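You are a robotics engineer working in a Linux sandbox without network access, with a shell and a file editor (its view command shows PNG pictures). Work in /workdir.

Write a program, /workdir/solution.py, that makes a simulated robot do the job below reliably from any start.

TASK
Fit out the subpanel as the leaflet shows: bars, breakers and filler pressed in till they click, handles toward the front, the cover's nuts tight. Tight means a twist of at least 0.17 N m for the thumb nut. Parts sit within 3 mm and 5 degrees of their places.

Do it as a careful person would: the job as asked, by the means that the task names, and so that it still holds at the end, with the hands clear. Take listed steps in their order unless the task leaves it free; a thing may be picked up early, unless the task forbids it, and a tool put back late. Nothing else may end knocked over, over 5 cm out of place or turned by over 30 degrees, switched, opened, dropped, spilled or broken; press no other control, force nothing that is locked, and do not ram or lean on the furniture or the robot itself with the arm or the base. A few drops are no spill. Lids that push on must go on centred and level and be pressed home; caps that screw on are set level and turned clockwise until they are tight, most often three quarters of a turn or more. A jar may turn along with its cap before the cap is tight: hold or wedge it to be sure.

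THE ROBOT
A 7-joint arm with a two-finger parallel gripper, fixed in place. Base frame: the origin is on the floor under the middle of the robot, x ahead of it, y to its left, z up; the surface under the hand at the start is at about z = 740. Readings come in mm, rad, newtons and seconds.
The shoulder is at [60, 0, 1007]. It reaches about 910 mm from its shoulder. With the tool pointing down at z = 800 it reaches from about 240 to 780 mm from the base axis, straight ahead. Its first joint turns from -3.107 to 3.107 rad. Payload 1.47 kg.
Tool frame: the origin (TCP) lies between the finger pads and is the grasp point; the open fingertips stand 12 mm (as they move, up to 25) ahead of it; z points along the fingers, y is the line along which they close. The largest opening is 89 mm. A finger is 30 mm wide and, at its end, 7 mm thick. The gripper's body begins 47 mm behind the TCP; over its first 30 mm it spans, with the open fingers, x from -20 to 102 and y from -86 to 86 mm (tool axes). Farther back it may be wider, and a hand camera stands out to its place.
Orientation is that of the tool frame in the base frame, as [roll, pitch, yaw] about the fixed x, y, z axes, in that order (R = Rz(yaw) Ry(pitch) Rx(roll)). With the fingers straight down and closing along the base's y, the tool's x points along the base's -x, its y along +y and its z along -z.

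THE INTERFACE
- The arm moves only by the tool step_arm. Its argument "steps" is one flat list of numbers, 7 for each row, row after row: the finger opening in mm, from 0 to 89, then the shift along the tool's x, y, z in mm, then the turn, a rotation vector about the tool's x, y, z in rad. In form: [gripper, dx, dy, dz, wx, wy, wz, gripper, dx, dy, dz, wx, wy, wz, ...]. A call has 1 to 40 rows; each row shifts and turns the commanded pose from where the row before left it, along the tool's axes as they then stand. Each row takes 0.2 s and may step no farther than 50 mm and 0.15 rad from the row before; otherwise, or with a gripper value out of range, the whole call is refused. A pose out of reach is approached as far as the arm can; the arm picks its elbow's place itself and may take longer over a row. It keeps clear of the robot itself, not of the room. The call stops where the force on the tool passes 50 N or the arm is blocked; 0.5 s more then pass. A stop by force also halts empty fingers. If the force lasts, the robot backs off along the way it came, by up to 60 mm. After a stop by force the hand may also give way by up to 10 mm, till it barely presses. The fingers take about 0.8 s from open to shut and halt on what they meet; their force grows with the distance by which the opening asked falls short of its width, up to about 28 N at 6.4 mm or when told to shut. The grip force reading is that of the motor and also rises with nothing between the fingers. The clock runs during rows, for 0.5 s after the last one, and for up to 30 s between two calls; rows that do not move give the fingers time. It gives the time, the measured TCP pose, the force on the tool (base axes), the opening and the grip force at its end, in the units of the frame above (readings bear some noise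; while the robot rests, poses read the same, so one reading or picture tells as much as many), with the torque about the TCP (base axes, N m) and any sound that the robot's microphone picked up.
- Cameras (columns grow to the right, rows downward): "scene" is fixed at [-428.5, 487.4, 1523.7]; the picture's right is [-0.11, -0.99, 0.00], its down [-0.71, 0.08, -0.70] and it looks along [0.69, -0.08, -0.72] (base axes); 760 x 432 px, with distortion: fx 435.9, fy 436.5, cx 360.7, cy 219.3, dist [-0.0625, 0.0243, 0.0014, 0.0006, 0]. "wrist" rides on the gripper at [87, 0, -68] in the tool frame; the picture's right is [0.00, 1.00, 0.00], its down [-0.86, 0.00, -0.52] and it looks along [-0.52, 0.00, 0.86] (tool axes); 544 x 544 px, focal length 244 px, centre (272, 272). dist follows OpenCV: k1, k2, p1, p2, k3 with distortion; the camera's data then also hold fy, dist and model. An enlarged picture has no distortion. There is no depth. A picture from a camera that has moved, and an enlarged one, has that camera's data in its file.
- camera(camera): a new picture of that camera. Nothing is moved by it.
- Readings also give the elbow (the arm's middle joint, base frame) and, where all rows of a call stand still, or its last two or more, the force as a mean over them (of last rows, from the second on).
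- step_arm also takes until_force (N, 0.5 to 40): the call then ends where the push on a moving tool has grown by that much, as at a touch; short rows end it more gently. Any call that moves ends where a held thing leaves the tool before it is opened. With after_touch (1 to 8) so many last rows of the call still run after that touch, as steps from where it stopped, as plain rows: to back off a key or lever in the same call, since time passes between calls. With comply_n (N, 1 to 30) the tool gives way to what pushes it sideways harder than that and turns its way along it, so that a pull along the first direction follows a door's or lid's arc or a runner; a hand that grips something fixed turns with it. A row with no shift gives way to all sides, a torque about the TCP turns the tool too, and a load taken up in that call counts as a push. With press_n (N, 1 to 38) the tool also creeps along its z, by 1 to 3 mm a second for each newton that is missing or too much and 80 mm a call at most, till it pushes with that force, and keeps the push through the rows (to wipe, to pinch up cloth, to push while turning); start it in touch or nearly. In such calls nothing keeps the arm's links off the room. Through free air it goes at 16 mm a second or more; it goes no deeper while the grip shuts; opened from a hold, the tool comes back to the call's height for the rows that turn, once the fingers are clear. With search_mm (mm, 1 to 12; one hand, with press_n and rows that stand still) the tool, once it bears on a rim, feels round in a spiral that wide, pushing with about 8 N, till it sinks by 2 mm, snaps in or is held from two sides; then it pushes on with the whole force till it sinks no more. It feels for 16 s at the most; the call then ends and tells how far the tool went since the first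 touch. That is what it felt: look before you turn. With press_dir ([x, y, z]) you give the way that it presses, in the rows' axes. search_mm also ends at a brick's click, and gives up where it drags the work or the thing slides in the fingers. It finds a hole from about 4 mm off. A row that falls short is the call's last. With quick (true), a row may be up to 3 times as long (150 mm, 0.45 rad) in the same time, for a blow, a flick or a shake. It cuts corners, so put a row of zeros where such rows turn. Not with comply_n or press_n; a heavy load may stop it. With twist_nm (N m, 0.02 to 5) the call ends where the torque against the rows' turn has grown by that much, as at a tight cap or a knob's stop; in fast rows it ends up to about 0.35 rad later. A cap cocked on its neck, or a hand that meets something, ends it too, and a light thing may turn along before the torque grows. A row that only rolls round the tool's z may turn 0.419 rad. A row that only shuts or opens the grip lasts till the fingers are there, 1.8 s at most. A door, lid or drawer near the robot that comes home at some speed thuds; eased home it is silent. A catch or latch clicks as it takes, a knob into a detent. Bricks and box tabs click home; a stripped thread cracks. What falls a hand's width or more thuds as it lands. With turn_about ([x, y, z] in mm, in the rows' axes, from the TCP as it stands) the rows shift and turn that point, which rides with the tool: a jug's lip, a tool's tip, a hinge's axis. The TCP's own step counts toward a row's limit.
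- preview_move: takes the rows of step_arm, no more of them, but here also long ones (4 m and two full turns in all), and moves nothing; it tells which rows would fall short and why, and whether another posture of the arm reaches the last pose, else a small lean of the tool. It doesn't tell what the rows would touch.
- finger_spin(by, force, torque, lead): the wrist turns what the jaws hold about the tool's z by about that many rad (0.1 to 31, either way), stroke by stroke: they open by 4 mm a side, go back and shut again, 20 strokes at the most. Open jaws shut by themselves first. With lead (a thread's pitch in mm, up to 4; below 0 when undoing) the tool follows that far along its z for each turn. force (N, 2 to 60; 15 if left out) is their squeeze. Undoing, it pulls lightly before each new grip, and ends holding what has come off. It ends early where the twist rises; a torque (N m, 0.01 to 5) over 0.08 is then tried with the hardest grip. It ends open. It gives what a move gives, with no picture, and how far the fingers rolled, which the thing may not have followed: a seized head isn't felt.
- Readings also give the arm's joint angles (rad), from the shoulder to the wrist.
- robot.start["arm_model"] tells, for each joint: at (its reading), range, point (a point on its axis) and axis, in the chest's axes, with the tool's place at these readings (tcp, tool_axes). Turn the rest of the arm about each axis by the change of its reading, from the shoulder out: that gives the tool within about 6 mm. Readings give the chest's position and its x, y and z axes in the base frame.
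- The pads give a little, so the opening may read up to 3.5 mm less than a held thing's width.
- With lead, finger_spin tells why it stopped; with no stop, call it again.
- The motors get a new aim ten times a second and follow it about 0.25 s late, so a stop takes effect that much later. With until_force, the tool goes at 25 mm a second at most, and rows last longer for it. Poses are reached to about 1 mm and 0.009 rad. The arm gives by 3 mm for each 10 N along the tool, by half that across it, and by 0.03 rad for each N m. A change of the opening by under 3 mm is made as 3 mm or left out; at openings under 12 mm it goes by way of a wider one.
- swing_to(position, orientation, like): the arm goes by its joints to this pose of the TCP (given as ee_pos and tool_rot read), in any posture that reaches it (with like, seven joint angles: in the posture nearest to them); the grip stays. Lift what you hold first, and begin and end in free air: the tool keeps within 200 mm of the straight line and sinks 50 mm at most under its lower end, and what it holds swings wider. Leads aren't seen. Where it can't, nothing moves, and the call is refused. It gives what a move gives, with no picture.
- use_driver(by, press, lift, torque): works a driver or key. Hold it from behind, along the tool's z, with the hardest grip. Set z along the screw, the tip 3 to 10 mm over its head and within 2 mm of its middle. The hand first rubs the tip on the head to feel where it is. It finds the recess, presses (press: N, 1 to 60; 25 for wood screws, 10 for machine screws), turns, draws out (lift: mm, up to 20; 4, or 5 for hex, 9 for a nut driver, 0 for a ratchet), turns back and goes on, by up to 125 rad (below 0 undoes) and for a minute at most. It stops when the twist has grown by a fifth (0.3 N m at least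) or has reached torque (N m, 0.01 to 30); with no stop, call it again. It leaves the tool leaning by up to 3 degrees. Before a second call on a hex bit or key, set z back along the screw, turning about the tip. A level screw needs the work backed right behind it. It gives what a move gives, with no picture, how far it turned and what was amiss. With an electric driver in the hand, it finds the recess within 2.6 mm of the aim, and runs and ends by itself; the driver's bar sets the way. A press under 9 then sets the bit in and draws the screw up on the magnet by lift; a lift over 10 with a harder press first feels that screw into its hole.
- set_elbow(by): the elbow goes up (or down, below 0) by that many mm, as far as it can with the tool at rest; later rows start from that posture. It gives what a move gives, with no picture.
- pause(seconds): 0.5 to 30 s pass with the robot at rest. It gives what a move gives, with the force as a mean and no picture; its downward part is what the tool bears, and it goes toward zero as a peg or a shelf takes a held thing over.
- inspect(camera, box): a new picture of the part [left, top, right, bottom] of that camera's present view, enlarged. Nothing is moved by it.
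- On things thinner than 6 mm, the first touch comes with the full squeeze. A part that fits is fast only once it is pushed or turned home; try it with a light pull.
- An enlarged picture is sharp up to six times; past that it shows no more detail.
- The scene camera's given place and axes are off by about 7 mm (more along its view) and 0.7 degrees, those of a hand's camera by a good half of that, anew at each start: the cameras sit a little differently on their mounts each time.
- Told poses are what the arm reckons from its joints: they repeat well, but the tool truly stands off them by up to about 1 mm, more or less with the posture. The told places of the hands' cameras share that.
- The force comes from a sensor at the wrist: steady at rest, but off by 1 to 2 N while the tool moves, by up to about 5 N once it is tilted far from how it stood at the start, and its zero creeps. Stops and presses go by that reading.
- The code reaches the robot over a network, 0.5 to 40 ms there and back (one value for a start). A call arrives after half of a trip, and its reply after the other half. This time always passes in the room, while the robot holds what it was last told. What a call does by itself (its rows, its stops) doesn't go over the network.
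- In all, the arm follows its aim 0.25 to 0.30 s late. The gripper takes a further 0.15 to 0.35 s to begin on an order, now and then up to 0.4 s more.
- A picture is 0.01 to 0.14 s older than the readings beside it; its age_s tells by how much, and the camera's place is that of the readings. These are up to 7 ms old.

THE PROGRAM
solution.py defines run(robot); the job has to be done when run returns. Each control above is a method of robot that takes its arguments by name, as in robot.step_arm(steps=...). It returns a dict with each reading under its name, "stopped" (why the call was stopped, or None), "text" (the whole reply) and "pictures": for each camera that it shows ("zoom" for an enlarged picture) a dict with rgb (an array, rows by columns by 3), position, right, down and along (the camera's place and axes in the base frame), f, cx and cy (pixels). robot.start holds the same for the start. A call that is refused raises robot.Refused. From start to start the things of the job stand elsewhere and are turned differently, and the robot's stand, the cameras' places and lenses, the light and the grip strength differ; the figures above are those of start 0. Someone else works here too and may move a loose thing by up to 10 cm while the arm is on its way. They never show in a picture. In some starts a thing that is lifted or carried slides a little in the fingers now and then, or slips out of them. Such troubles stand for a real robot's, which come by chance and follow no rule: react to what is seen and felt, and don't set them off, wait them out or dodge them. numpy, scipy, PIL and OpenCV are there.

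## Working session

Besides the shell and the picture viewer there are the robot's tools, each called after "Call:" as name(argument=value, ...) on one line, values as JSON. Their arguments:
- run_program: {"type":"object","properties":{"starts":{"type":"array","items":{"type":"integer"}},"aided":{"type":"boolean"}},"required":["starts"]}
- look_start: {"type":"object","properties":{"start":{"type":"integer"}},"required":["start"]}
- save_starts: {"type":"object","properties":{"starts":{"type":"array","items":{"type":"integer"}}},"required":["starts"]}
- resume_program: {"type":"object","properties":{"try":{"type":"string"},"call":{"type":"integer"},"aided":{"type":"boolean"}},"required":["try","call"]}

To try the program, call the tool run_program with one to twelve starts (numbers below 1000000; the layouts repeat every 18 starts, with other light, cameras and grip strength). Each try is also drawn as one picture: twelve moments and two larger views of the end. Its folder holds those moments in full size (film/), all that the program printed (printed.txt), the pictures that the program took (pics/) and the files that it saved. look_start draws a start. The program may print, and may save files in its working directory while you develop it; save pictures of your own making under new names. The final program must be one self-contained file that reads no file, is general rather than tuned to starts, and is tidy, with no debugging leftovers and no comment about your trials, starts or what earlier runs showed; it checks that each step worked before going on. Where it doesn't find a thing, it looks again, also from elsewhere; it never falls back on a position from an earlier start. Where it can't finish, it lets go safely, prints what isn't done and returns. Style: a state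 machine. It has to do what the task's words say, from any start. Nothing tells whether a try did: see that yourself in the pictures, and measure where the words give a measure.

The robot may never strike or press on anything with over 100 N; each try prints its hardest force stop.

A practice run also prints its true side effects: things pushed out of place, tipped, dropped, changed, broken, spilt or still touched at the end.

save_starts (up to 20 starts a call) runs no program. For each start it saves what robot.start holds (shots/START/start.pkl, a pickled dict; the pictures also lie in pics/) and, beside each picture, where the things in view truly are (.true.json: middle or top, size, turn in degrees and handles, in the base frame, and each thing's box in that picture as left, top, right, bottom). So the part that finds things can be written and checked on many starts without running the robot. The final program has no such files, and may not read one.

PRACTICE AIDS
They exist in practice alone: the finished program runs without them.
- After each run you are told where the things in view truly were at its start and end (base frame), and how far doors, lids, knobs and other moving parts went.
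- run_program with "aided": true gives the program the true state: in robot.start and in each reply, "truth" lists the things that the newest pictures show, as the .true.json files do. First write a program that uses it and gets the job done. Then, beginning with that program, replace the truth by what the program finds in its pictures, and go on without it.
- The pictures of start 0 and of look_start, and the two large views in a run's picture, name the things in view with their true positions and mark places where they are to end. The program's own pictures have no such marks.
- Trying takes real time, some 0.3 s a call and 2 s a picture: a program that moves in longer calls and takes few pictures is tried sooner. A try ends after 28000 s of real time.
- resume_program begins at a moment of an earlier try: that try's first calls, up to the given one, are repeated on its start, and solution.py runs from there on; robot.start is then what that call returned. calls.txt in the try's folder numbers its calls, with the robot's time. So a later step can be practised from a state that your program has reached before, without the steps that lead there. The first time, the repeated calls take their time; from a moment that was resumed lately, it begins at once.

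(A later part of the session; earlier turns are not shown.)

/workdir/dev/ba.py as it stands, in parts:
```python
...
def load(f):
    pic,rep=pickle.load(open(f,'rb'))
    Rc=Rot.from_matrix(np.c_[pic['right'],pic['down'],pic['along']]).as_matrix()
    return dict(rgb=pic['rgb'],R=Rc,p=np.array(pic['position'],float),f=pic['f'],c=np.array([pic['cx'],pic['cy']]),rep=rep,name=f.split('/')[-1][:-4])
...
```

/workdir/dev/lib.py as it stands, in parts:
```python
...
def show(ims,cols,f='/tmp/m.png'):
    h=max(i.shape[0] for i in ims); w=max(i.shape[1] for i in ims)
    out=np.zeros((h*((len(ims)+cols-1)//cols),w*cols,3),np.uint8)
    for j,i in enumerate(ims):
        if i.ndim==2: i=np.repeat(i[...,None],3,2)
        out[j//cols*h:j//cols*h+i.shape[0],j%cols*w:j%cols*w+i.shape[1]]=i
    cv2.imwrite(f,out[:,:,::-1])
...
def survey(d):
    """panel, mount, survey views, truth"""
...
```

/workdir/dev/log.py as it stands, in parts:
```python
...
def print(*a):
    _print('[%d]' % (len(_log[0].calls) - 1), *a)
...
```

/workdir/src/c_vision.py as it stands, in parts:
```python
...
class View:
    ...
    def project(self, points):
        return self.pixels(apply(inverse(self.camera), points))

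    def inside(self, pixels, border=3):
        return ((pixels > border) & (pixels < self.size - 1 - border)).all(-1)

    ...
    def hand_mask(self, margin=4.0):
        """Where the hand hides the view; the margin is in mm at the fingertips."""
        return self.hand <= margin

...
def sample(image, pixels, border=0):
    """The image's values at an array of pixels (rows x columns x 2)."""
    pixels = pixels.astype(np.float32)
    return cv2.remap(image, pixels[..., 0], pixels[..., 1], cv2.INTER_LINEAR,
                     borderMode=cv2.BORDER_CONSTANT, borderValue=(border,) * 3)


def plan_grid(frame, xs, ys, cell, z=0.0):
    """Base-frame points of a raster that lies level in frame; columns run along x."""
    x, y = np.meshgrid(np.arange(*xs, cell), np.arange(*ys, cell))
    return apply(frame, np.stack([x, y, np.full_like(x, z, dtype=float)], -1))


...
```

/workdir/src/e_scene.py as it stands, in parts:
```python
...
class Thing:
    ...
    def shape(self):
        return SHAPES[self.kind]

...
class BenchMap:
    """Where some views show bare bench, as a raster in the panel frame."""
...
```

```bash
cd /workdir; cat src/e_scene.py dev/lib.py dev/log.py dev/collect.py; cat /tmp/t.py; cat dev/x.py; cat dev/mont.py
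```

```text
# ---------------------------------------------------------------- finding the parts

@dataclass(eq=False)
class Thing:
    kind: str
    pose: np.ndarray

    @property
    def shape(self):
        return SHAPES[self.kind]

    @property
    def solid(self):
        return self.shape, self.pose

    @property
    def middle(self):
        return apply(self.pose, self.shape.middle)

    @property
    def upright(self):
        return self.pose[2, 2] > 0.95


def rested(kind, rotation, height=0.0):
    """The pose of a thing so turned, with its middle over the origin and its lowest point at height."""
    corners = apply(rotation, SHAPES[kind].corners)
    middle = apply(rotation, SHAPES[kind].middle)
    return moved(rotation, (-middle[0], -middle[1], height - corners[:, 2].min()))


def rests(kind):
    """The ways in which a thing lies, leaving out its twins."""
    if kind == 'panel cover':
        return [rested(kind, np.eye(4), COVER_STAND)]
    tips = [np.zeros(3)]
    if 'breaker' in kind:
        tips += [EY * np.pi / 2]
    if kind == 'terminal bar':
        tips += [EX * np.pi / 2]
    return [rested(kind, turn(tip)) for tip in tips]


def twins(thing):
    """The thing, and the same thing the other way round, which fills the same room."""
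    axis = EY if thing.kind == 'terminal bar' else EZ
    middle = thing.shape.pieces[0].corners.mean(0)
    half_turn = shift(*middle) @ turn(axis * np.pi) @ shift(*-middle)
    return [thing] if thing.kind in ('thumb nut', 'filler plate') else [thing, Thing(thing.kind, thing.pose @ half_turn)]


def near(middle, solids, distance):
    """The solids whose surface may come within a distance of a point."""
    return [(shape, T) for shape, T in solids
            if shape.distance(apply(inverse(T), middle)[None])[0] < distance]


def paint_match(thing, views, others):
    """How well the thing's paints show where they should, from 0 to 1."""
    scores = []
    for paint, (points, normals) in thing.shape.swatches.items():
        total, weight = 0.5, 2.0
        for view in views:
            sight = apply(inverse(thing.pose), view.camera[:3, 3]) - points
            facing = (sight * normals).sum(1) / np.linalg.norm(sight, axis=1)
            w = np.maximum(facing - 0.2, 0) * view.f / np.linalg.norm(sight, axis=1)
            w[w > 0] *= view.shows(*thing.solid, points[w > 0], others)
            colours = sample(view.colours, view.project(apply(thing.pose, points))[None])[0]
            total, weight = total + w @ PAINTS[paint](*colours.T), weight + w.sum()
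        scores.append(total / weight)
    return float(np.mean(scores))


def identify(options, views, others, reach=5.0):
    """Of some things that would fill the same room, the one that the views show, and its fit."""
    others = near(options[0].middle, others, 130)
    guess = max(options, key=lambda thing: paint_match(thing, views, others))
    T, fit = fit_resting(*guess.solid, views, others, reach)
    options = [Thing(thing.kind, T @ inverse(guess.pose) @ thing.pose) for thing in options]
    best = max(options, key=lambda thing: paint_match(thing, views, others))
    best.pose, fit = fit_resting(*best.solid, views, others, 2.5)
    return best, fit


class BenchMap:
    """Where some views show bare bench, as a raster in the panel frame."""

    CELL, XS, YS = 2.5, (-620, 720), (-330, 340)

    def __init__(self, panel, views):
        self.panel, self.views = panel, views
        self.points = plan_grid(panel, self.XS, self.YS, self.CELL, 3.0)
        self.local = apply(inverse(panel), self.points)
        pixels = [view.project(self.points) for view in views]
        seen = np.array([sample(np.float32(~view.hand_mask(6)), p) > 0.99 for view, p in zip(views, pixels)])
        wood = np.array([sample(view.wood, p) for view, p in zip(views, pixels)]) * seen
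        self.bare = np.float32(0.65 * wood.max(0) + 0.35 * wood.sum(0) / np.maximum(seen.sum(0), 1))

    def footprint(self, shape, T, margin=0.0):
        """The cells under a shape at T."""
        cells = np.zeros(self.bare.shape, np.uint8)
        for piece in shape.pieces:
            corners = (apply(inverse(self.panel) @ T, piece.corners)[:, :2] - (self.XS[0], self.YS[0])) / self.CELL
            cv2.fillConvexPoly(cells, cv2.convexHull(np.int32(corners * 8)), 1, shift=3)
        return cv2.distanceTransform(1 - cells, cv2.DIST_L2, 3) * self.CELL <= margin

    def matches(self, shape, rest, most=8):
        """Poses at which the shape's footprint is covered and has bare bench round it."""
        half = int(np.linalg.norm(shape.high - shape.low) / 2 / self.CELL) + 4
        best, yaws = np.full(self.bare.shape, -1.0), np.zeros(self.bare.shape)
        padded = np.pad(self.bare, half)
        for yaw in np.arange(0, 360, 6) * DEG:
            inside = np.zeros((2 * half + 1,) * 2, np.uint8)
            for piece in shape.pieces:
                corners = apply(turn(EZ * yaw) @ rest, piece.corners)[:, :2] / self.CELL + half
                cv2.fillConvexPoly(inside, cv2.convexHull(np.int32(np.round(corners * 8))), 1, shift=3)
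            ring = cv2.dilate(inside, np.ones((5, 5), np.uint8)) - inside
            inside = cv2.erode(inside, cv2.getStructuringElement(cv2.MORPH_CROSS, (3, 3)))
            score = cv2.matchTemplate(padded, np.float32(ring / ring.sum() - inside / inside.sum()), cv2.TM_CCORR)
            yaws[score > best] = yaw
            best = np.maximum(best, score)
        rows, columns = np.nonzero((best == ndimage.maximum_filter(best, 9)) & (best > 0.4))
        return [(best[i], self.panel @ flat(*self.local[i][:2], 0, yaws[i]) @ rest)
                for i in sorted(zip(rows, columns), key=lambda i: -best[i])[:most]]

    def boards(self):
        """The boards that lean behind the work, each as a wedge that is sure to hold it."""
        covered = np.uint8((self.bare < 0.45) & (self.local[..., 1] > 118) & (self.local[..., 1] < 270))
        count, labels = cv2.connectedComponents(cv2.morphologyEx(covered, cv2.MORPH_OPEN, np.ones((9, 9))))
        wedges = []
        for label in range(1, count):
            cells = self.local[labels == label][:, :2]
            if len(cells) * self.CELL ** 2 > 9000 and cells[:, 1].max() > 260 and np.ptp(cells[:, 0]) > 150:
                corners = cv2.boxPoints(cv2.minAreaRect(np.float32(cells)))
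                left, right = sorted(sorted(corners, key=lambda c: c[1])[:2], key=lambda c: c[0])
                width = np.linalg.norm(right - left)
                wedge = prism((-8, width + 8), [(-3, 0), (-3, 14), (165, 275), (400, 275), (400, 0)])
                wedges.append((Shape([wedge]), self.panel @ flat(*left, 0, heading(right - left))))
        return wedges


def silhouette_gain(solid, views, explained):
    """How much more than bare bench the shape would account for in the views, in mm^2."""
    gain = 0.0
    for view, done in zip(views, explained):
        fresh = (view.draw(view.blank(), solid[1], solid[0]) > 0) & (done == 0)
        distance = apply(inverse(view.camera), solid[1][:3, 3])[2]
        gain += (1 - 3 * view.wood[fresh]).sum() * (distance / view.f) ** 2
    return gain


def find_things(bench, wanted, fixed):
    """As many of the wanted kinds as the map's views show, among fixed solids."""
    wanted, found, views = list(wanted), [], bench.views
    explained = [np.uint8(view.hand_mask()) for view in views]
    for view, done in zip(views, explained):
        for shape, T in fixed:
            view.draw(done, T, shape)
    families = {}
    for kind in dict.fromkeys(wanted):
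        families.setdefault(tuple(SHAPES[kind].high.round()), []).append(kind)
    guesses = [(kinds, score, T) for kinds in families.values() for rest in rests(kinds[0])
               for score, T in bench.matches(SHAPES[kinds[0]], rest)]
    taken = np.any([bench.footprint(*solid) for solid in fixed], axis=0)
    ranked = sorted(guesses, key=lambda g: -g[1] ** 2 * silhouette_gain((SHAPES[g[0][0]], g[2]), views, explained))
    for kinds, _, T in ranked:
        options = [twin for kind in kinds if kind in wanted for twin in twins(Thing(kind, T))]
        if not options or taken[bench.footprint(*options[0].solid)].mean() > 0.25:
            continue
        closest = sorted(views, key=lambda view: np.linalg.norm(view.camera[:3, 3] - options[0].middle))[:5]
        others = fixed + [thing.solid for thing in found]
        thing, fit = identify(options, closest, others, 10 if kinds == ['panel cover'] else 5)
        thing.dbg = (_, fit.support, [round(paint_match(Thing(k, t.pose), closest, others), 2) for k in kinds for t in twins(thing)])
        if fit.support > 0.3 and paint_match(thing, closest, others) > 0.3:
            found.append(thing)
            wanted.remove(thing.kind)
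            taken |= bench.footprint(*thing.solid)
        else: print('rej', thing.kind, thing.middle, thing.dbg)
    return found
import glob,pickle,sys,os,json,time
for _f in sorted(glob.glob('/workdir/src/[a-y]_*.py')): exec(compile(open(_f).read(),_f,'exec'))
np.set_printoptions(suppress=True,precision=3,linewidth=170)
CAM=pose((87.04,0,-67.47),np.c_[EY,(-.8559,0,-.5171),(-.5171,0,.8559)])
def loadv(f,mount=np.eye(4),gap=None):
    pic,rep=pickle.load(open(f,'rb'))[:2]
    told=pose(pic['position'],Rotation.from_matrix(np.c_[pic['right'],pic['down'],pic['along']]).as_matrix())
    v=View(pic,told@inverse(CAM),gap or rep.get('finger_gap',88),mount); v.name=os.path.basename(f)[:-4]; v.rep=rep
    return v
def overlay(v,items=(),scale=1.,gam=.7,hand=False,others=()):
    im=(255*(v.rgb/255.)**gam).astype(np.uint8)
    if hand:
        m=v.hand_mask(0.01).astype(np.uint8); im[cv2.morphologyEx(m,cv2.MORPH_GRADIENT,np.ones((2,2)))>0]=(0,255,255)
    im=cv2.resize(im,None,fx=scale,fy=scale,interpolation=cv2.INTER_CUBIC)
    for shape,T in items:
        f=EdgeFit(shape,[v],None,[1],others,margin=1); w=f.visible(v,inverse(v.camera)@T)[0]
        for u in (v.project(apply(T,shape.points[w>0]))+.5)*scale-.5: cv2.circle(im,(int(u[0]*8),int(u[1]*8)),5,(255,0,255),-1,cv2.LINE_AA,3)
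    return im
def show(ims,cols,f='/tmp/m.png'):
    h=max(i.shape[0] for i in ims); w=max(i.shape[1] for i in ims)
    out=np.zeros((h*((len(ims)+cols-1)//cols),w*cols,3),np.uint8)
    for j,i in enumerate(ims):
        if i.ndim==2: i=np.repeat(i[...,None],3,2)
        out[j//cols*h:j//cols*h+i.shape[0],j%cols*w:j%cols*w+i.shape[1]]=i
    cv2.imwrite(f,out[:,:,::-1])
def xyt(T): return np.r_[T[:3,3],heading(T[:3,0])/DEG]
def loadlog(d):
    C=pickle.load(open(f'/workdir/runs/{d}/log.pkl','rb'))
    return C
def unpack(rep):
    if isinstance(rep,str): return rep
    rep=dict(rep); rep['pictures']={k:dict(p,rgb=cv2.imdecode(p['rgb'],cv2.IMREAD_COLOR)) for k,p in rep['pictures'].items()}
    return rep
def logviews(C,mount=np.eye(4),only=None):
    out=[]
    for i,(n,kw,rep) in enumerate(C):
        if isinstance(rep,str): continue
        if 'ee_pos' in rep: last=rep
        if n in('camera','inspect') and (only is None or i in only):
            r=unpack(rep); tool=pose(last['ee_pos'],Rotation.from_euler('xyz',last['tool_rot']).as_matrix())
            v=View(list(r['pictures'].values())[0],tool,last['finger_gap'],mount); v.n=i; v.kind=n; v.truth=r.get('truth'); out.append(v)
    return out
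def survey(d):
    """panel, mount, survey views, truth"""
    f=f'/workdir/runs/{d}/cal.pkl'; C=loadlog(d); V=logviews(C); B=[v for v in V if v.kind=='inspect']
    if not os.path.exists(f):
        T=spot_box([v for v in V if v.n<B[0].n][-1])[0]; T=fit_resting(BOX,T,B[:1],reach=14,lift=10)[0]
        pickle.dump(calibrate(T,B)[:2],open(f,'wb'))
    P,M=pickle.load(open(f,'rb'))
    for v in V: v.camera=v.tool@CAMERA@M
    s=int(d.split('start')[1])%18
    truth=json.load(open(f'/workdir/shots/{s}/pics/000_scene.true.json'))['things']
    return P,M,[v for v in V if v.n>B[-1].n],truth


# ---- dev logger
import pickle, time, traceback
class Logged:
    def __init__(s, robot):
        s.r = robot; s.Refused = robot.Refused; s.start = robot.start; s.calls = [('start', {}, s.pack(robot.start))]
    def pack(s, rep):
        rep = dict(rep)
        rep['pictures'] = {k: dict(p, rgb=cv2.imencode('.png', np.ascontiguousarray(p['rgb'][..., :3]))[1]) for k, p in rep.get('pictures', {}).items()}
        return rep
    def __getattr__(s, name):
        def f(**kw):
            try:
                rep = getattr(s.r, name)(**kw)
            except s.Refused as e:
                s.calls.append((name, kw, str(e))); raise
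            s.calls.append((name, kw, s.pack(rep)))
            return rep
        return f
_run = run
_print = print
_log = []
def print(*a):
    _print('[%d]' % (len(_log[0].calls) - 1), *a)
def xyt(T): return np.r_[T[:3,3],heading(T[:3,0])/DEG]
def run(robot):
    np.set_printoptions(suppress=True, precision=2, linewidth=170)
    r = Logged(robot); _log[:] = [r]; t = time.process_time()
    try:
        _run(r)
    except Exception:
        _print(traceback.format_exc())
    finally:
        pickle.dump(r.calls, open('log.pkl', 'wb'))
        _print('cpu', round(time.process_time() - t), 'calls', len(r.calls), 'pics', sum(1 for c in r.calls if isinstance(c[2], dict) and c[2]['pictures']))

def run(robot):
    arm = Arm(robot); K = arm.kinematics
    def look(T, pts=None):
        q = K.solve(T)
        if q is None: print('no ik', T[:3,3]); return None
        arm.swing(T, q); return arm.look(pts)
    a0 = heading(arm.tool[:3,3]-K.shoulder)/2
    for a in (0, .8, -.8):
        v = look(aiming(K.shoulder*(1,1,0)+level(a0+a)*480+EZ*BENCH_Z, 510, level(a0+a)))
        T, s = spot_box(v); print('spot', xyt(T), s)
        if s > .5: break
    def frame(T): return apply(T, block(both(150), both(104), (15,70)).corners)
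    V = [look(aiming(T[:3,3], 340, K.outward(T[:3,3])), frame(T))]
    T, f = fit_resting(BOX, T, V, reach=14, lift=10); print('first', xyt(T), f.support)
    X, Y = T[:3,0], T[:3,1]
    for at, d, side, lean in (((0,0,30),300,X,0),((0,0,30),300,-X,0),((170,-30,0),350,Y,-CAMERA_PITCH),((-170,-30,0),350,Y,-CAMERA_PITCH),
                              ((0,0,0),260,X,-CAMERA_PITCH),((0,0,0),260,-X,-CAMERA_PITCH),((0,0,30),320,unit(X-Y),0),((0,0,30),320,unit(-X-Y),0)):
        V.append(look(aiming(apply(T,at), d, side, lean), frame(T)))
    V = [v for v in V if v]
    P, M, s = calibrate(T, V); print('calib', xyt(P), M[:3,3], rotation_vector(M)*1e3, s, 'robot', apply(inverse(P),K.shoulder))
    arm.mount = M
    for x, y in ((-330,0),(-130,-160),(120,-160),(330,-160),(500,-110),(480,80),(330,30),(190,70),(-100,90)):
        at = apply(P,(x,y,0))
        look(aiming(at, 400, K.outward(at)))
exec(open('/workdir/dev/lib.py').read())
W=['terminal bar']*2+['double breaker']+['arc fault breaker','single breaker']*2+['ground fault breaker','panel cover','thumb nut','thumb nut','filler plate']
for d in sys.argv[1:]:
    P,M,V,truth=survey(d)
    t=time.time(); B=BenchMap(P,V); bo=B.boards(); F=find_things(B,W,[(BOX,P)]+bo); print(d,round(time.time()-t,1),len(F),[(xyt(inverse(P)@T).round(),round(s.high[0])) for s,T in bo])
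    for th in F:
        tr=min(truth,key=lambda x:np.linalg.norm(x['centre']-th.middle))
        print('  %-20s'%th.kind,'OK ' if tr['name']==th.kind and (tr['tilt']==0)==th.upright else 'BAD',(th.middle-tr['centre']).round(1),tr['tilt'],round((xyt(th.pose)[3]-tr['yaw']+180)%360-180) if th.upright else (round((heading(th.pose[:3,2])/DEG-tr['yaw']+180)%360-180),round(th.pose[2,0])),np.round(th.dbg[:2],2),th.dbg[2])
def tip(g): return 12+np.sqrt(55**2-(35.465-(88.9-g)/2)**2)-42.04
BOX=np.array([480.5,-1.5,740]); RB=Rz(-np.pi/2)
def B(u,v,z): return BOX+RB@np.array([u,v,z])
def toolR(ydir,tilt=0.):
    y=np.array([ydir[0],ydir[1],0.]); y/=np.linalg.norm(y); z=np.array([0,0,-1.])
    return np.c_[np.cross(y,z),y,z]@Rot.from_rotvec([0,tilt,0]).as_matrix()
def log(a,tag=''):
    r=a.rep
    extra=[l for l in r['text'].split('\n') if l.split(':')[0] not in ('time_s','ee_pos','tool_rot','wrist_force','moment','finger_gap','finger_force','joint angles','elbow','chest position','chest axes',"joints allow a turn about the tool's z of")]
    print(tag,'uvz',np.round(RB.T@(a.p-BOX),1),'F',np.round(RB.T@r['wrist_force'],1),'M',r['moment'],'gap',r['finger_gap'],r['finger_force'],(r['stopped'] or '')[:60],[e[:200] for e in extra if not e.startswith(('stopped','mean'))] or '')
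def go(a,p,R=None,step=45,turn=.14,**kw):
    a.run(a.rows(np.asarray(p,float),a.R if R is None else R,step,turn),**kw)
def pickb(a,K,x,y,deg,off=0.,sgn=1):
    Rp=Rz(np.radians(deg)); p=np.array([x+.3,y-1.7,740+47.5+tip(42)])+Rp[:,0]*off
    R=toolR(sgn*Rp[:,1])
    swing(a,K,p+[0,0,120],R); a.jaw(60,3)
    go(a,p+[0,0,10],R); go(a,p,R,5); log(a,'at'); a.jaw(0,6); log(a,'grip')
    go(a,p+[0,0,120],R,20); log(a,'lift')
def insb(a,K,u,off=0.,sgn=1,du=0,dv=0,name='x',low=0):
    R=toolR(sgn*RB[:,1]); p=B(u+off+du,26.5+dv,21+47.5+tip(42))
    go(a,p+[0,0,100],R); go(a,p+[0,0,20],R,15); go(a,p+[0,0,20],R); a.snap(name,[136,200,408,472]); log(a,'pre')
    for i in range(26):
        a.run([[a.grip,0,0,1,0,0,0]]); log(a,'  d%d'%i)
        if a.rep['wrist_force'][2]>35 or a.rep['stopped']: break
    a.snap(name+'b',[136,200,408,472])
    a.jaw(52,5); log(a,'open'); go(a,a.p+[0,0,100],R,20); log(a,'up')
def still(a,n,**kw): return a.run([[a.grip,0,0,0,0,0,0]]*n,**kw)
def insb(a,K,u,off=0.,sgn=1,du=0,dv=0,name='x',low=0):
    R=toolR(sgn*RB[:,1]); p=B(u+off+du,26.5+dv,21+47.5+tip(42))
    go(a,p+[0,0,100],R); go(a,p+[0,0,20],R,15); go(a,p+[0,0,20],R); log(a,'pre')
    go(a,p-[0,0,3],R,2,until_force=6); log(a,'touch')
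    for f in (15,20,25,30,36):
        still(a,8,press_n=f); log(a,'press%d'%f)
    still(a,3); log(a,'still')
    go(a,a.p+[0,0,10],a.R,2,until_force=6); log(a,'pull')
    a.jaw(52,5); log(a,'open'); go(a,a.p+[0,0,100],R,20); log(a,'up')
def lean(s,th):
    """camera side toward s; hand leaning toward s by th (camera down when th>0)"""
    s=np.array([s[0],s[1],0.]); s/=np.linalg.norm(s); z=np.array([0,0,-1.])
    zz=z*np.cos(th)-s*np.sin(th); xx=s*np.cos(th)+z*np.sin(th)
    return np.c_[xx,np.cross(zz,xx),zz]
def scene(a,name,p,w=50):
    sc=a.r.start['pictures']['scene']; u=project(sc,p)
    a.snap(name,[u[0]-w*1.76,u[1]-w,u[0]+w*1.76,u[1]+w],'scene')
def grab(a,K,p,R,g0,g,name=None):
    swing(a,K,p+[0,0,120],R); a.jaw(g0,5)
    go(a,p+[0,0,10],R); go(a,p,R,5); a.jaw(0,7); log(a,'grip')
    go(a,p+[0,0,110],R,15); log(a,'lift')
    if name: a.snap(name,[136,200,408,472])
def put(a,p,R,name,fs):
    swing(a,Kin(a.r.start),p+[0,0,100],R); go(a,p+[0,0,20],R,15); go(a,p+[0,0,20],R); log(a,"pre"); a.snap(name)
    go(a,p-[0,0,5],R,2,until_force=4); log(a,'touch'); print('  dz',a.p[2]-p[2])
    for f in fs:
        still(a,8,press_n=f); log(a,'press%d'%f)
import sys,glob,os
from PIL import Image, ImageDraw
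def mont(files,cols,size=544,out='/tmp/m.png'):
    rows=(len(files)+cols-1)//cols
    ims=[Image.open(f) for f in files]
    h=int(size*ims[0].size[1]/ims[0].size[0])
    im=Image.new('RGB',(size*cols,h*rows))
    for j,(f,i) in enumerate(zip(files,ims)):
        i=i.convert('RGB').resize((size,int(size*i.size[1]/i.size[0])),Image.LANCZOS); ImageDraw.Draw(i).text((3,3),os.path.basename(f),fill=(255,0,255))
        im.paste(i,((j%cols)*size,(j//cols)*h))
    im.save(out)
if __name__=='__main__':
    mont(sys.argv[3:],int(sys.argv[1]),int(sys.argv[2]))
```

View /workdir/start0/pics/000_scene.png

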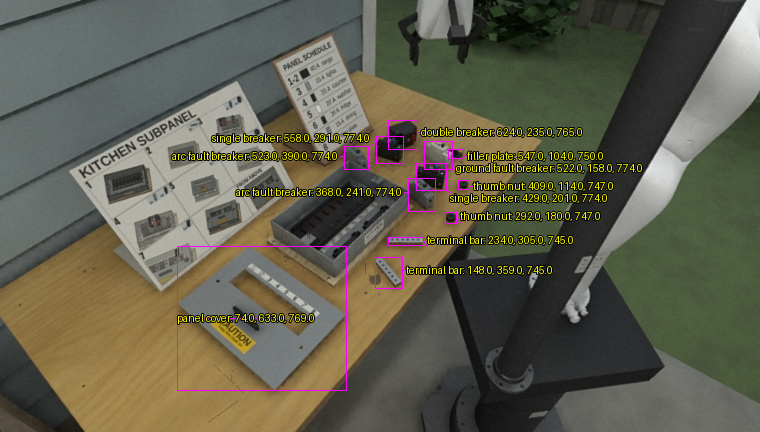

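```bash
cd /workdir; python /tmp/t.py 012_start2 012_start4 012_start5 012_start8; python - <<'E'
import json
for s in range(18):
    t=json.load(open(f'/workdir/shots/{s}/pics/000_scene.true.json'))['things']
    print(s,[(x['name'][:6],x['tilt']) for x in t if x['tilt']], len(t))
print(t[0])
print([x['name'] for x in t])
E
```

```text
rej ground fault breaker [429.413 191.132 773.378] (np.float64(0.6987684369087219), 0.2842837834986157, [0.68, 0.28, 0.1, 0.13, 0.23, 0.07])
rej ground fault breaker [439.72  187.201 752.817] (np.float64(0.5053532123565674), 0.10642142254424611, [0.33, 0.27, 0.15, 0.15, 0.19, 0.13])
rej ground fault breaker [432.381 194.543 752.602] (np.float64(0.5153585076332092), 0.07947050902198476, [0.27, 0.27, 0.13, 0.13, 0.12, 0.12])
012_start2 4.2 11 [(array([-160.,  172.,    0.,    0.]), 230), (array([-366.,  192.,    0.,   -3.]), 237), (array([147., 208.,   0.,   0.]), 223)]
  panel cover          OK  [-1.  -1.1 -0.8] 0 0 [0.5  0.55] [0.71, 0.34]
  single breaker       OK  [-0.7 -0.1  0. ] 90 (-178, 1) [0.8  0.43] [0.34, 0.23, 0.55, 0.4, 0.26, 0.14]
  double breaker       OK  [-0.   0.4 -0.8] 0 -1 [0.75 0.35] [0.83, 0.43]
  arc fault breaker    OK  [-0.7  0.1 -0.8] 0 0 [0.76 0.37] [0.75, 0.29, 0.12, 0.15, 0.25, 0.05]
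  arc fault breaker    BAD [-0.1  0.6 -0.6] 0 0 [0.73 0.42] [0.34, 0.26, 0.04, 0.05, 0.33, 0.16]
  single breaker       OK  [-1.  -0.4 -0.4] 0 0 [0.74 0.38] [0.17, 0.45, 0.76, 0.39, 0.14, 0.24]
  terminal bar         OK  [0.4 0.3 0.2] 90 (-90, 0) [0.72 0.51] [0.35, 0.35]
  filler plate         OK  [ 0.3 -0.1 -0.6] 0 -180 [0.88 0.42] [0.83]
  terminal bar         OK  [-0.3 -1.1  0.5] 90 (90, 0) [0.74 0.53] [0.35, 0.31]
  thumb nut            OK  [0.  0.4 0.1] 0 84 [0.81 0.5 ] [0.64]
  thumb nut            OK  [-0.8 -0.3  0.1] 0 -8 [0.9  0.49] [0.54]
012_start4 3.4 12 [(array([-395.,  172.,    0.,   -0.]), 438), (array([145., 190.,   0.,  -0.]), 223)]
  panel cover          OK  [ 0.1 -0.2 -0.6] 0 0 [0.5  0.62] [0.73, 0.34]
  arc fault breaker    OK  [ 0.6 -0.5 -1.2] 0 0 [0.79 0.46] [0.81, 0.31, 0.09, 0.13, 0.28, 0.04]
  single breaker       OK  [ 0.1 -0.1 -0.6] 90 (-178, 1) [0.81 0.47] [0.28, 0.34, 0.74, 0.45, 0.24, 0.19]
  single breaker       OK  [ 0.  -0.5  0.2] 90 (-178, 1) [0.79 0.46] [0.33, 0.32, 0.57, 0.35, 0.21, 0.15]
  double breaker       OK  [-0.2 -0.4 -1.1] 0 0 [0.75 0.41] [0.82, 0.44]
  arc fault breaker    OK  [ 0.1 -0.5 -0.4] 0 0 [0.8  0.42] [0.72, 0.28, 0.09, 0.12, 0.23, 0.06]
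  ground fault breaker OK  [ 0.5 -0.4 -0.1] 0 0 [0.73 0.45] [0.33, 0.22, 0.05, 0.06, 0.38, 0.2]
  filler plate         OK  [-0.2 -0.  -0.2] 0 -180 [0.9  0.49] [0.87]
  thumb nut            OK  [-0.6  0.  -0. ] 0 10 [0.87 0.51] [0.71]
  thumb nut            OK  [0.2 0.2 0.4] 0 61 [0.91 0.48] [0.57]
  terminal bar         BAD [ 0.   0.2 -0. ] 0 (180, 0) [0.65 0.43] [0.62, 0.55]
  terminal bar         BAD [-0.2 -0.  -0.2] 0 (0, 0) [0.66 0.51] [0.58, 0.5]
rej terminal bar [255.792 229.374 745.26 ] (np.float64(0.9383351802825928), 0.23195305789152681, [0.31, 0.31])
012_start5 3.2 12 [(array([-402.,  170.,    0.,   -0.]), 246), (array([-175.,  190.,    0.,   -0.]), 213), (array([170., 205.,   0.,  -0.]), 196)]
  panel cover          OK  [-0.9  0.6  0. ] 0 0 [0.53 0.62] [0.7, 0.32]
  double breaker       OK  [-0.2  1.9 -1.3] 0 0 [0.79 0.43] [0.83, 0.44]
  arc fault breaker    OK  [ 0.4  1.1 -0.6] 0 0 [0.79 0.45] [0.73, 0.28, 0.09, 0.13, 0.24, 0.05]
  ground fault breaker OK  [ 0.5  1.  -0.4] 90 (-178, 1) [0.73 0.4 ] [0.32, 0.17, 0.04, 0.04, 0.61, 0.45]
  arc fault breaker    OK  [-0.2  0.8 -0.7] 0 0 [0.76 0.41] [0.7, 0.27, 0.11, 0.13, 0.25, 0.07]
  single breaker       OK  [ 0.7  1.3 -0.4] 0 1 [0.74 0.45] [0.17, 0.49, 0.75, 0.37, 0.11, 0.25]
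  single breaker       OK  [-0.5  2.  -0.1] 0 1 [0.67 0.4 ] [0.14, 0.54, 0.82, 0.42, 0.13, 0.3]
  filler plate         OK  [ 0.6  1.  -1.2] 0 0 [0.93 0.45] [0.82]
  terminal bar         OK  [ 0.  -0.7  0.1] 90 (-90, 0) [0.79 0.57] [0.33, 0.29]
  thumb nut            OK  [0.1 1.1 0.1] 0 33 [0.87 0.5 ] [0.67]
  thumb nut            OK  [-0.1  1.  -0. ] 0 -1 [0.85 0.51] [0.64]
  terminal bar         BAD [-0.2 -0.1 -0.7] 0 (0, 0) [0.69 0.56] [0.39, 0.31]
012_start8 3.4 12 [(array([-390.,  152.,    0.,   -0.]), 440), (array([170., 210.,   0.,  -0.]), 193)]
  panel cover          OK  [ 0.3 -0.9 -0.5] 0 0 [0.55 0.54] [0.72, 0.32]
  double breaker       OK  [-0.4 -1.2 -1.8] 0 0 [0.76 0.46] [0.85, 0.45]
  arc fault breaker    OK  [-0.4 -1.  -1.4] 0 0 [0.82 0.47] [0.79, 0.28, 0.06, 0.12, 0.28, 0.06]
  arc fault breaker    OK  [ 0.3 -0.5 -0.6] 90 (-179, 1) [0.64 0.52] [0.66, 0.63, 0.06, 0.06, 0.41, 0.39]
  single breaker       OK  [-0.3 -0.8 -0.4] 0 0 [0.77 0.44] [0.14, 0.55, 0.81, 0.4, 0.11, 0.27]
  single breaker       OK  [-0.1 -1.1 -1.1] 0 0 [0.71 0.45] [0.14, 0.59, 0.84, 0.42, 0.14, 0.33]
  ground fault breaker OK  [-0.4 -0.3 -1.3] 0 0 [0.65 0.5 ] [0.39, 0.22, 0.05, 0.07, 0.58, 0.19]
  filler plate         OK  [-0.7 -0.9 -0.7] 0 0 [0.93 0.46] [0.89]
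  terminal bar         OK  [-0.  -0.3 -0.7] 90 (90, 0) [0.86 0.52] [0.4, 0.35]
  terminal bar         OK  [-1.  -1.5 -0.1] 90 (90, 0) [0.78 0.55] [0.34, 0.34]
  thumb nut            OK  [-0.1 -0.4  0.1] 0 13 [0.88 0.58] [0.76]
  thumb nut            OK  [-0.3 -0.9  0. ] 0 38 [0.98 0.59] [0.65]
0 [('termin', 90), ('termin', 90), ('double', 90)] 12
1 [('termin', 90), ('termin', 90), ('ground', 90), ('arc fa', 90)] 12
2 [('termin', 90), ('termin', 90), ('single', 90)] 12
3 [('termin', 90), ('termin', 90), ('single', 90), ('ground', 90)] 12
4 [('single', 90), ('single', 90)] 12
5 [('termin', 90), ('ground', 90)] 12
6 [('termin', 90), ('double', 90)] 12
7 [('termin', 90), ('double', 90)] 12
8 [('termin', 90), ('termin', 90), ('arc fa', 90)] 12
9 [('termin', 90), ('termin', 90)] 12
10 [('termin', 90), ('double', 90), ('single', 90)] 13
11 [('termin', 90), ('termin', 90)] 12
12 [('termin', 90), ('termin', 90)] 12
13 [('termin', 90), ('arc fa', 90)] 12
14 [('termin', 90)] 12
15 [('double', 90), ('single', 90)] 12
16 [('double', 90)] 12
17 [('termin', 90)] 12
{'name': 'panel cover', 'centre': [123.0, 716.0, 769.0], 'size': [288.0, 198.0, 22.0], 'yaw': 12.0, 'tilt': 0, 'foot_top_z': [758.0, 780.0], 'box': [223, 231, 327, 352]}
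['panel cover', 'terminal bar', 'terminal bar', 'double breaker', 'arc fault breaker', 'single breaker', 'ground fault breaker', 'single breaker', 'arc fault breaker', 'filler plate', 'thumb nut', 'thumb nut']
```

```bash
cd /workdir; python - <<'E'
import json
t=json.load(open(f'/workdir/shots/10/pics/000_scene.true.json'))['things']
print([x['name'] for x in t])
E
cat > /tmp/c.py <<'E'
exec(open('/workdir/dev/lib.py').read())
ims=[]
for d,name in [a.split(':') for a in sys.argv[1:]]:
    P,M,V,truth=survey('012_start'+d)
    for tr in truth:
        if tr['name'].startswith(name):
            c=np.array(tr['centre'])
            vs=[v for v in sorted(V,key=lambda v:np.linalg.norm(v.camera[:3,3]-c)) if v.inside(v.project(c),20) and not v.hand_mask()[int(v.project(c)[1]),int(v.project(c)[0])]][:3]
            for v in vs:
                u=v.project(c); im=cv2.getRectSubPix(v.rgb,(80,80),(float(u[0]),float(u[1])))
                ims.append(cv2.resize(im,None,fx=3,fy=3,interpolation=cv2.INTER_CUBIC))
show(ims,6)
E
rm -f /tmp/m.png; python /tmp/c.py 2:ground 2:arc 4:ground 4:term 5:term 7:term
```

```text
['panel cover', 'terminal bar', 'terminal bar', 'double breaker', 'arc fault breaker', 'single breaker', 'ground fault breaker', 'single breaker', 'arc fault breaker', 'filler plate', 'thumb nut', 'thumb nut', 'subpanel leaflet']
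```

View /tmp/m.png

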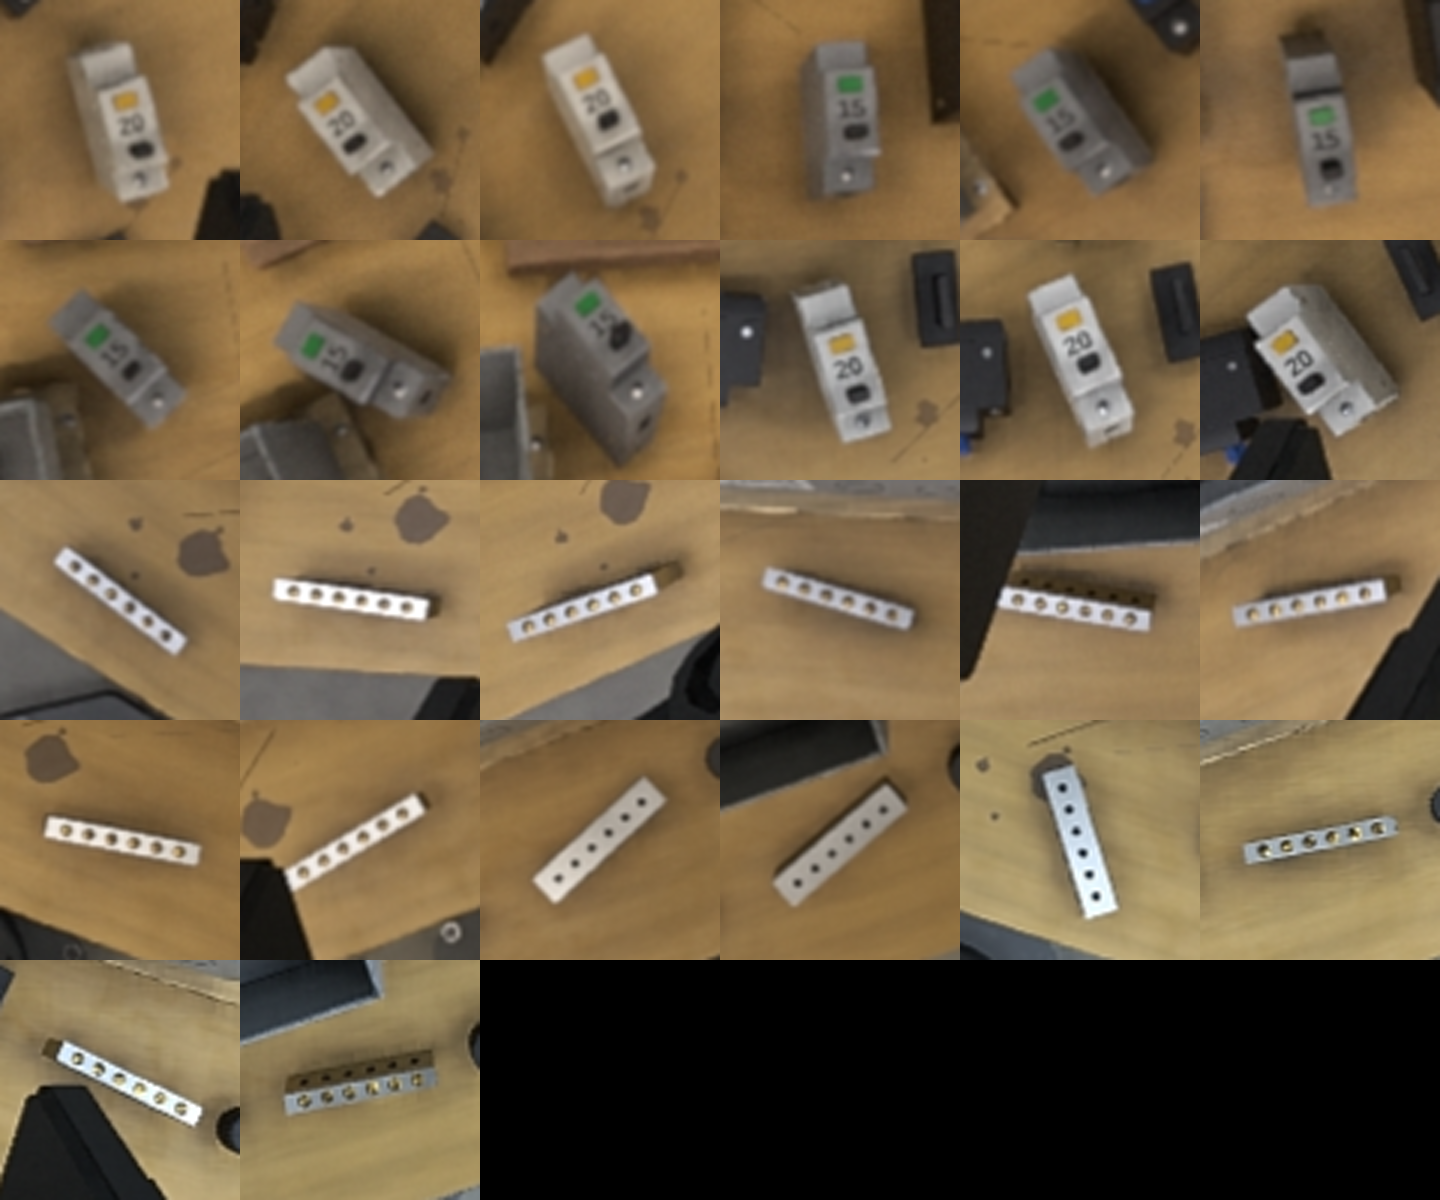

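```bash
cd /workdir; ls runs; for r in runs/00[3-9]* runs/01[01]*; do echo $r $(ls $r | head -30 | tr '\n' ' '); done | cut -c1-400
```

```text
002_start1
003_start1
004_start1
005_start1
006_start1
007_start1
008_start1
009_start1
010_start1
011_start1
012_start0
012_start1
012_start2
012_start3
012_start4
012_start5
012_start6
012_start7
012_start8
runs/003_start1 box.pkl box.png boxz.pkl boxz.png calls.txt film film.png leaf.pkl leaf.png leafz.pkl leafz.png pics printed.txt sched.pkl sched.png solution.py
runs/004_start1 L0.pkl L0.png L1.pkl L1.png L2.pkl L2.png L3.pkl L3.png L4.pkl L4.png L5.pkl L5.png L6.pkl L6.png L7.pkl L7.png L8.pkl L8.png S.pkl S.png calls.txt film film.png pics printed.txt solution.py
runs/005_start1 af_obl.pkl af_obl.png af_top.pkl af_top.png afl_top.pkl afl_top.png bar_obl.pkl bar_obl.png bar_top.pkl bar_top.png box_obl.pkl box_obl.png box_oblL.pkl box_oblL.png box_oblR.pkl box_oblR.png box_top.pkl box_top.png box_topL.pkl box_topL.png box_topR.pkl box_topR.png calls.txt cov_obl.pkl cov_obl.png cov_top.pkl cov_top.png d_obl.pkl d_obl.png d_top.pkl
runs/006_start1 B0.pkl B0.png B0_0.pkl B0_0.png B0_1.pkl B0_1.png B0_2.pkl B0_2.png B0_3.pkl B0_3.png B1.pkl B1.png B2.pkl B2.png B2_0.pkl B2_0.png B2_1.pkl B2_1.png B2_2.pkl B2_2.png B2_3.pkl B2_3.png B3.pkl B3.png B3_0.pkl B3_0.png B3_1.pkl B3_1.png B3_2.pkl B3_2.png
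runs/007_start1 calls.txt end.pkl end.png film film.png pics printed.txt s4.pkl s4.png s4b.pkl s4b.png s5.pkl s5.png s5b.pkl s5b.png solution.py
runs/008_start1 calls.txt film film.png pics printed.txt solution.py
runs/009_start1 calls.txt film film.png held.pkl held.png held2.pkl held2.png pics pre.pkl pre.png printed.txt rel.pkl rel.png solution.py t57.pkl t57.png
runs/010_start1 barheld.pkl barheld.png barpre.pkl barpre.png calls.txt cov.pkl cov.png covheld.pkl covheld.png covpre.pkl covpre.png end.pkl end.png filheld.pkl filheld.png film film.png filpre.pkl filpre.png nutdone.pkl nutdone.png nutheld.pkl nutheld.png nutpre.pkl nutpre.png pics printed.txt solution.py
runs/011_start1 barheld.pkl barheld.png barpre.pkl barpre.png calls.txt cov.pkl cov.png covheld.pkl covheld.png covpre.pkl covpre.png end.pkl end.png f.pkl f.png filheld.pkl filheld.png film film.png filpre.pkl filpre.png pics printed.txt solution.py
```

```bash
cd /workdir; rm -f /tmp/m.png; python dev/mont.py 3 480 runs/005_start1/bar_obl.png runs/005_start1/bar_top.png runs/009_start1/pre.png runs/009_start1/held.png runs/009_start1/t57.png runs/009_start1/rel.png
```

```text
(no output)
```

View /tmp/m.png

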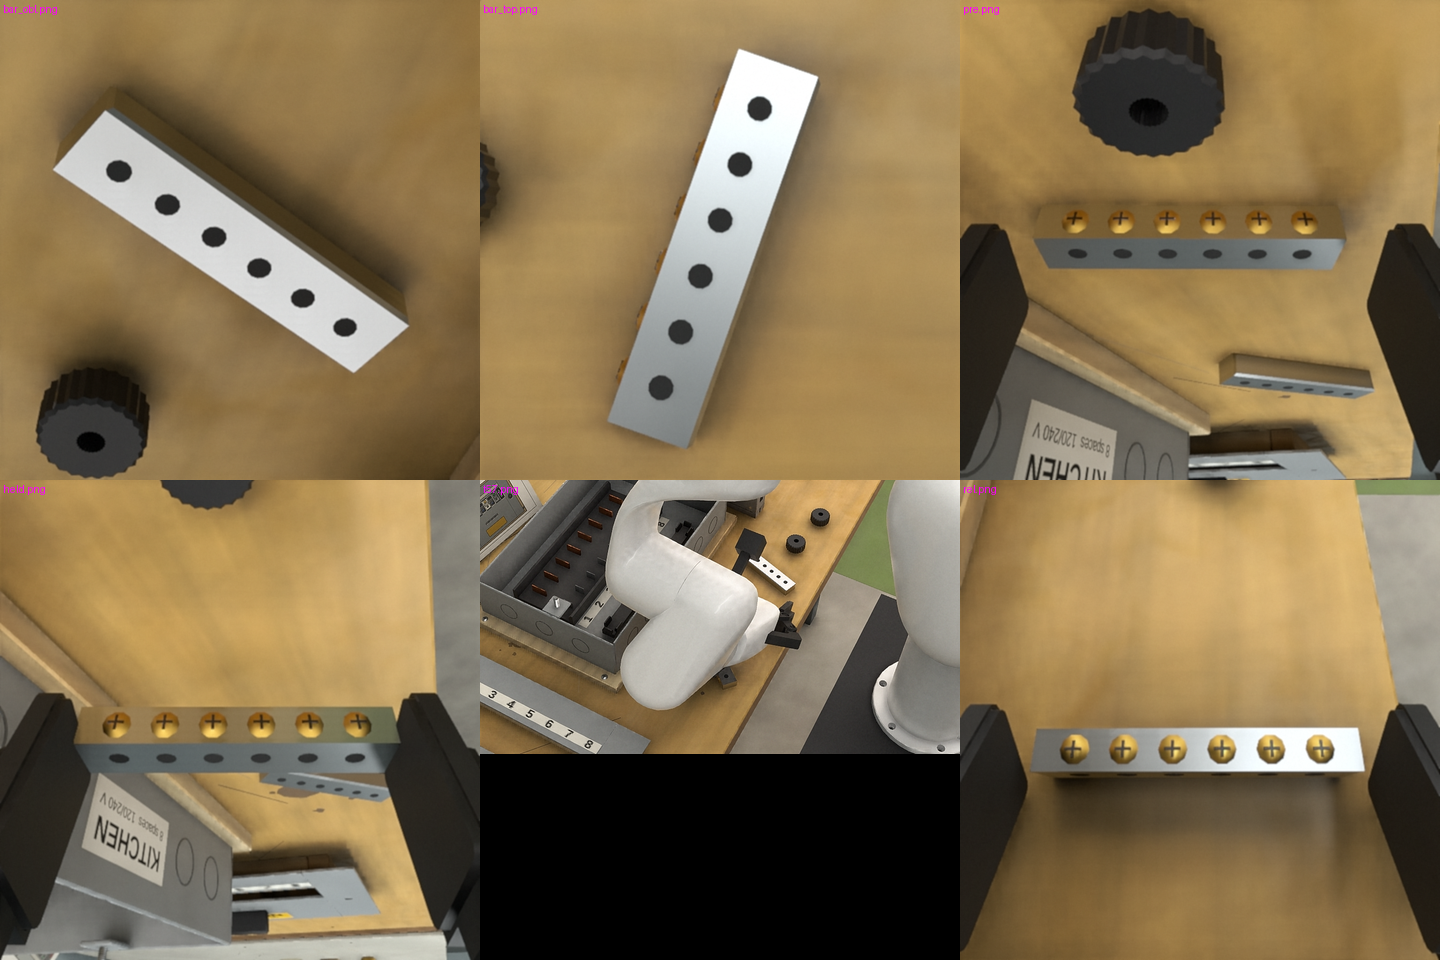

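```bash
cd /workdir; cat > /tmp/c.py <<'E'
exec(open('/workdir/dev/lib.py').read())
ims=[]
for d in '2567':
    P,M,V,truth=survey('012_start'+d)
    pts=plan_grid(P,(-480,560),(-250,330),1.5,3.)
    tiles=[]
    v=V[7]; 
    im=sample(v.rgb,v.project(pts)); c=sample(v.colours,v.project(pts))
    B=BenchMap(P,V); b=cv2.resize(B.bare[32:264,56:472],im.shape[1::-1])
    ims+= [im[::-1],np.uint8(b*255)[::-1]]
show(ims,2)
E
rm -f /tmp/m.png; python /tmp/c.py
```

```text
(no output)
```

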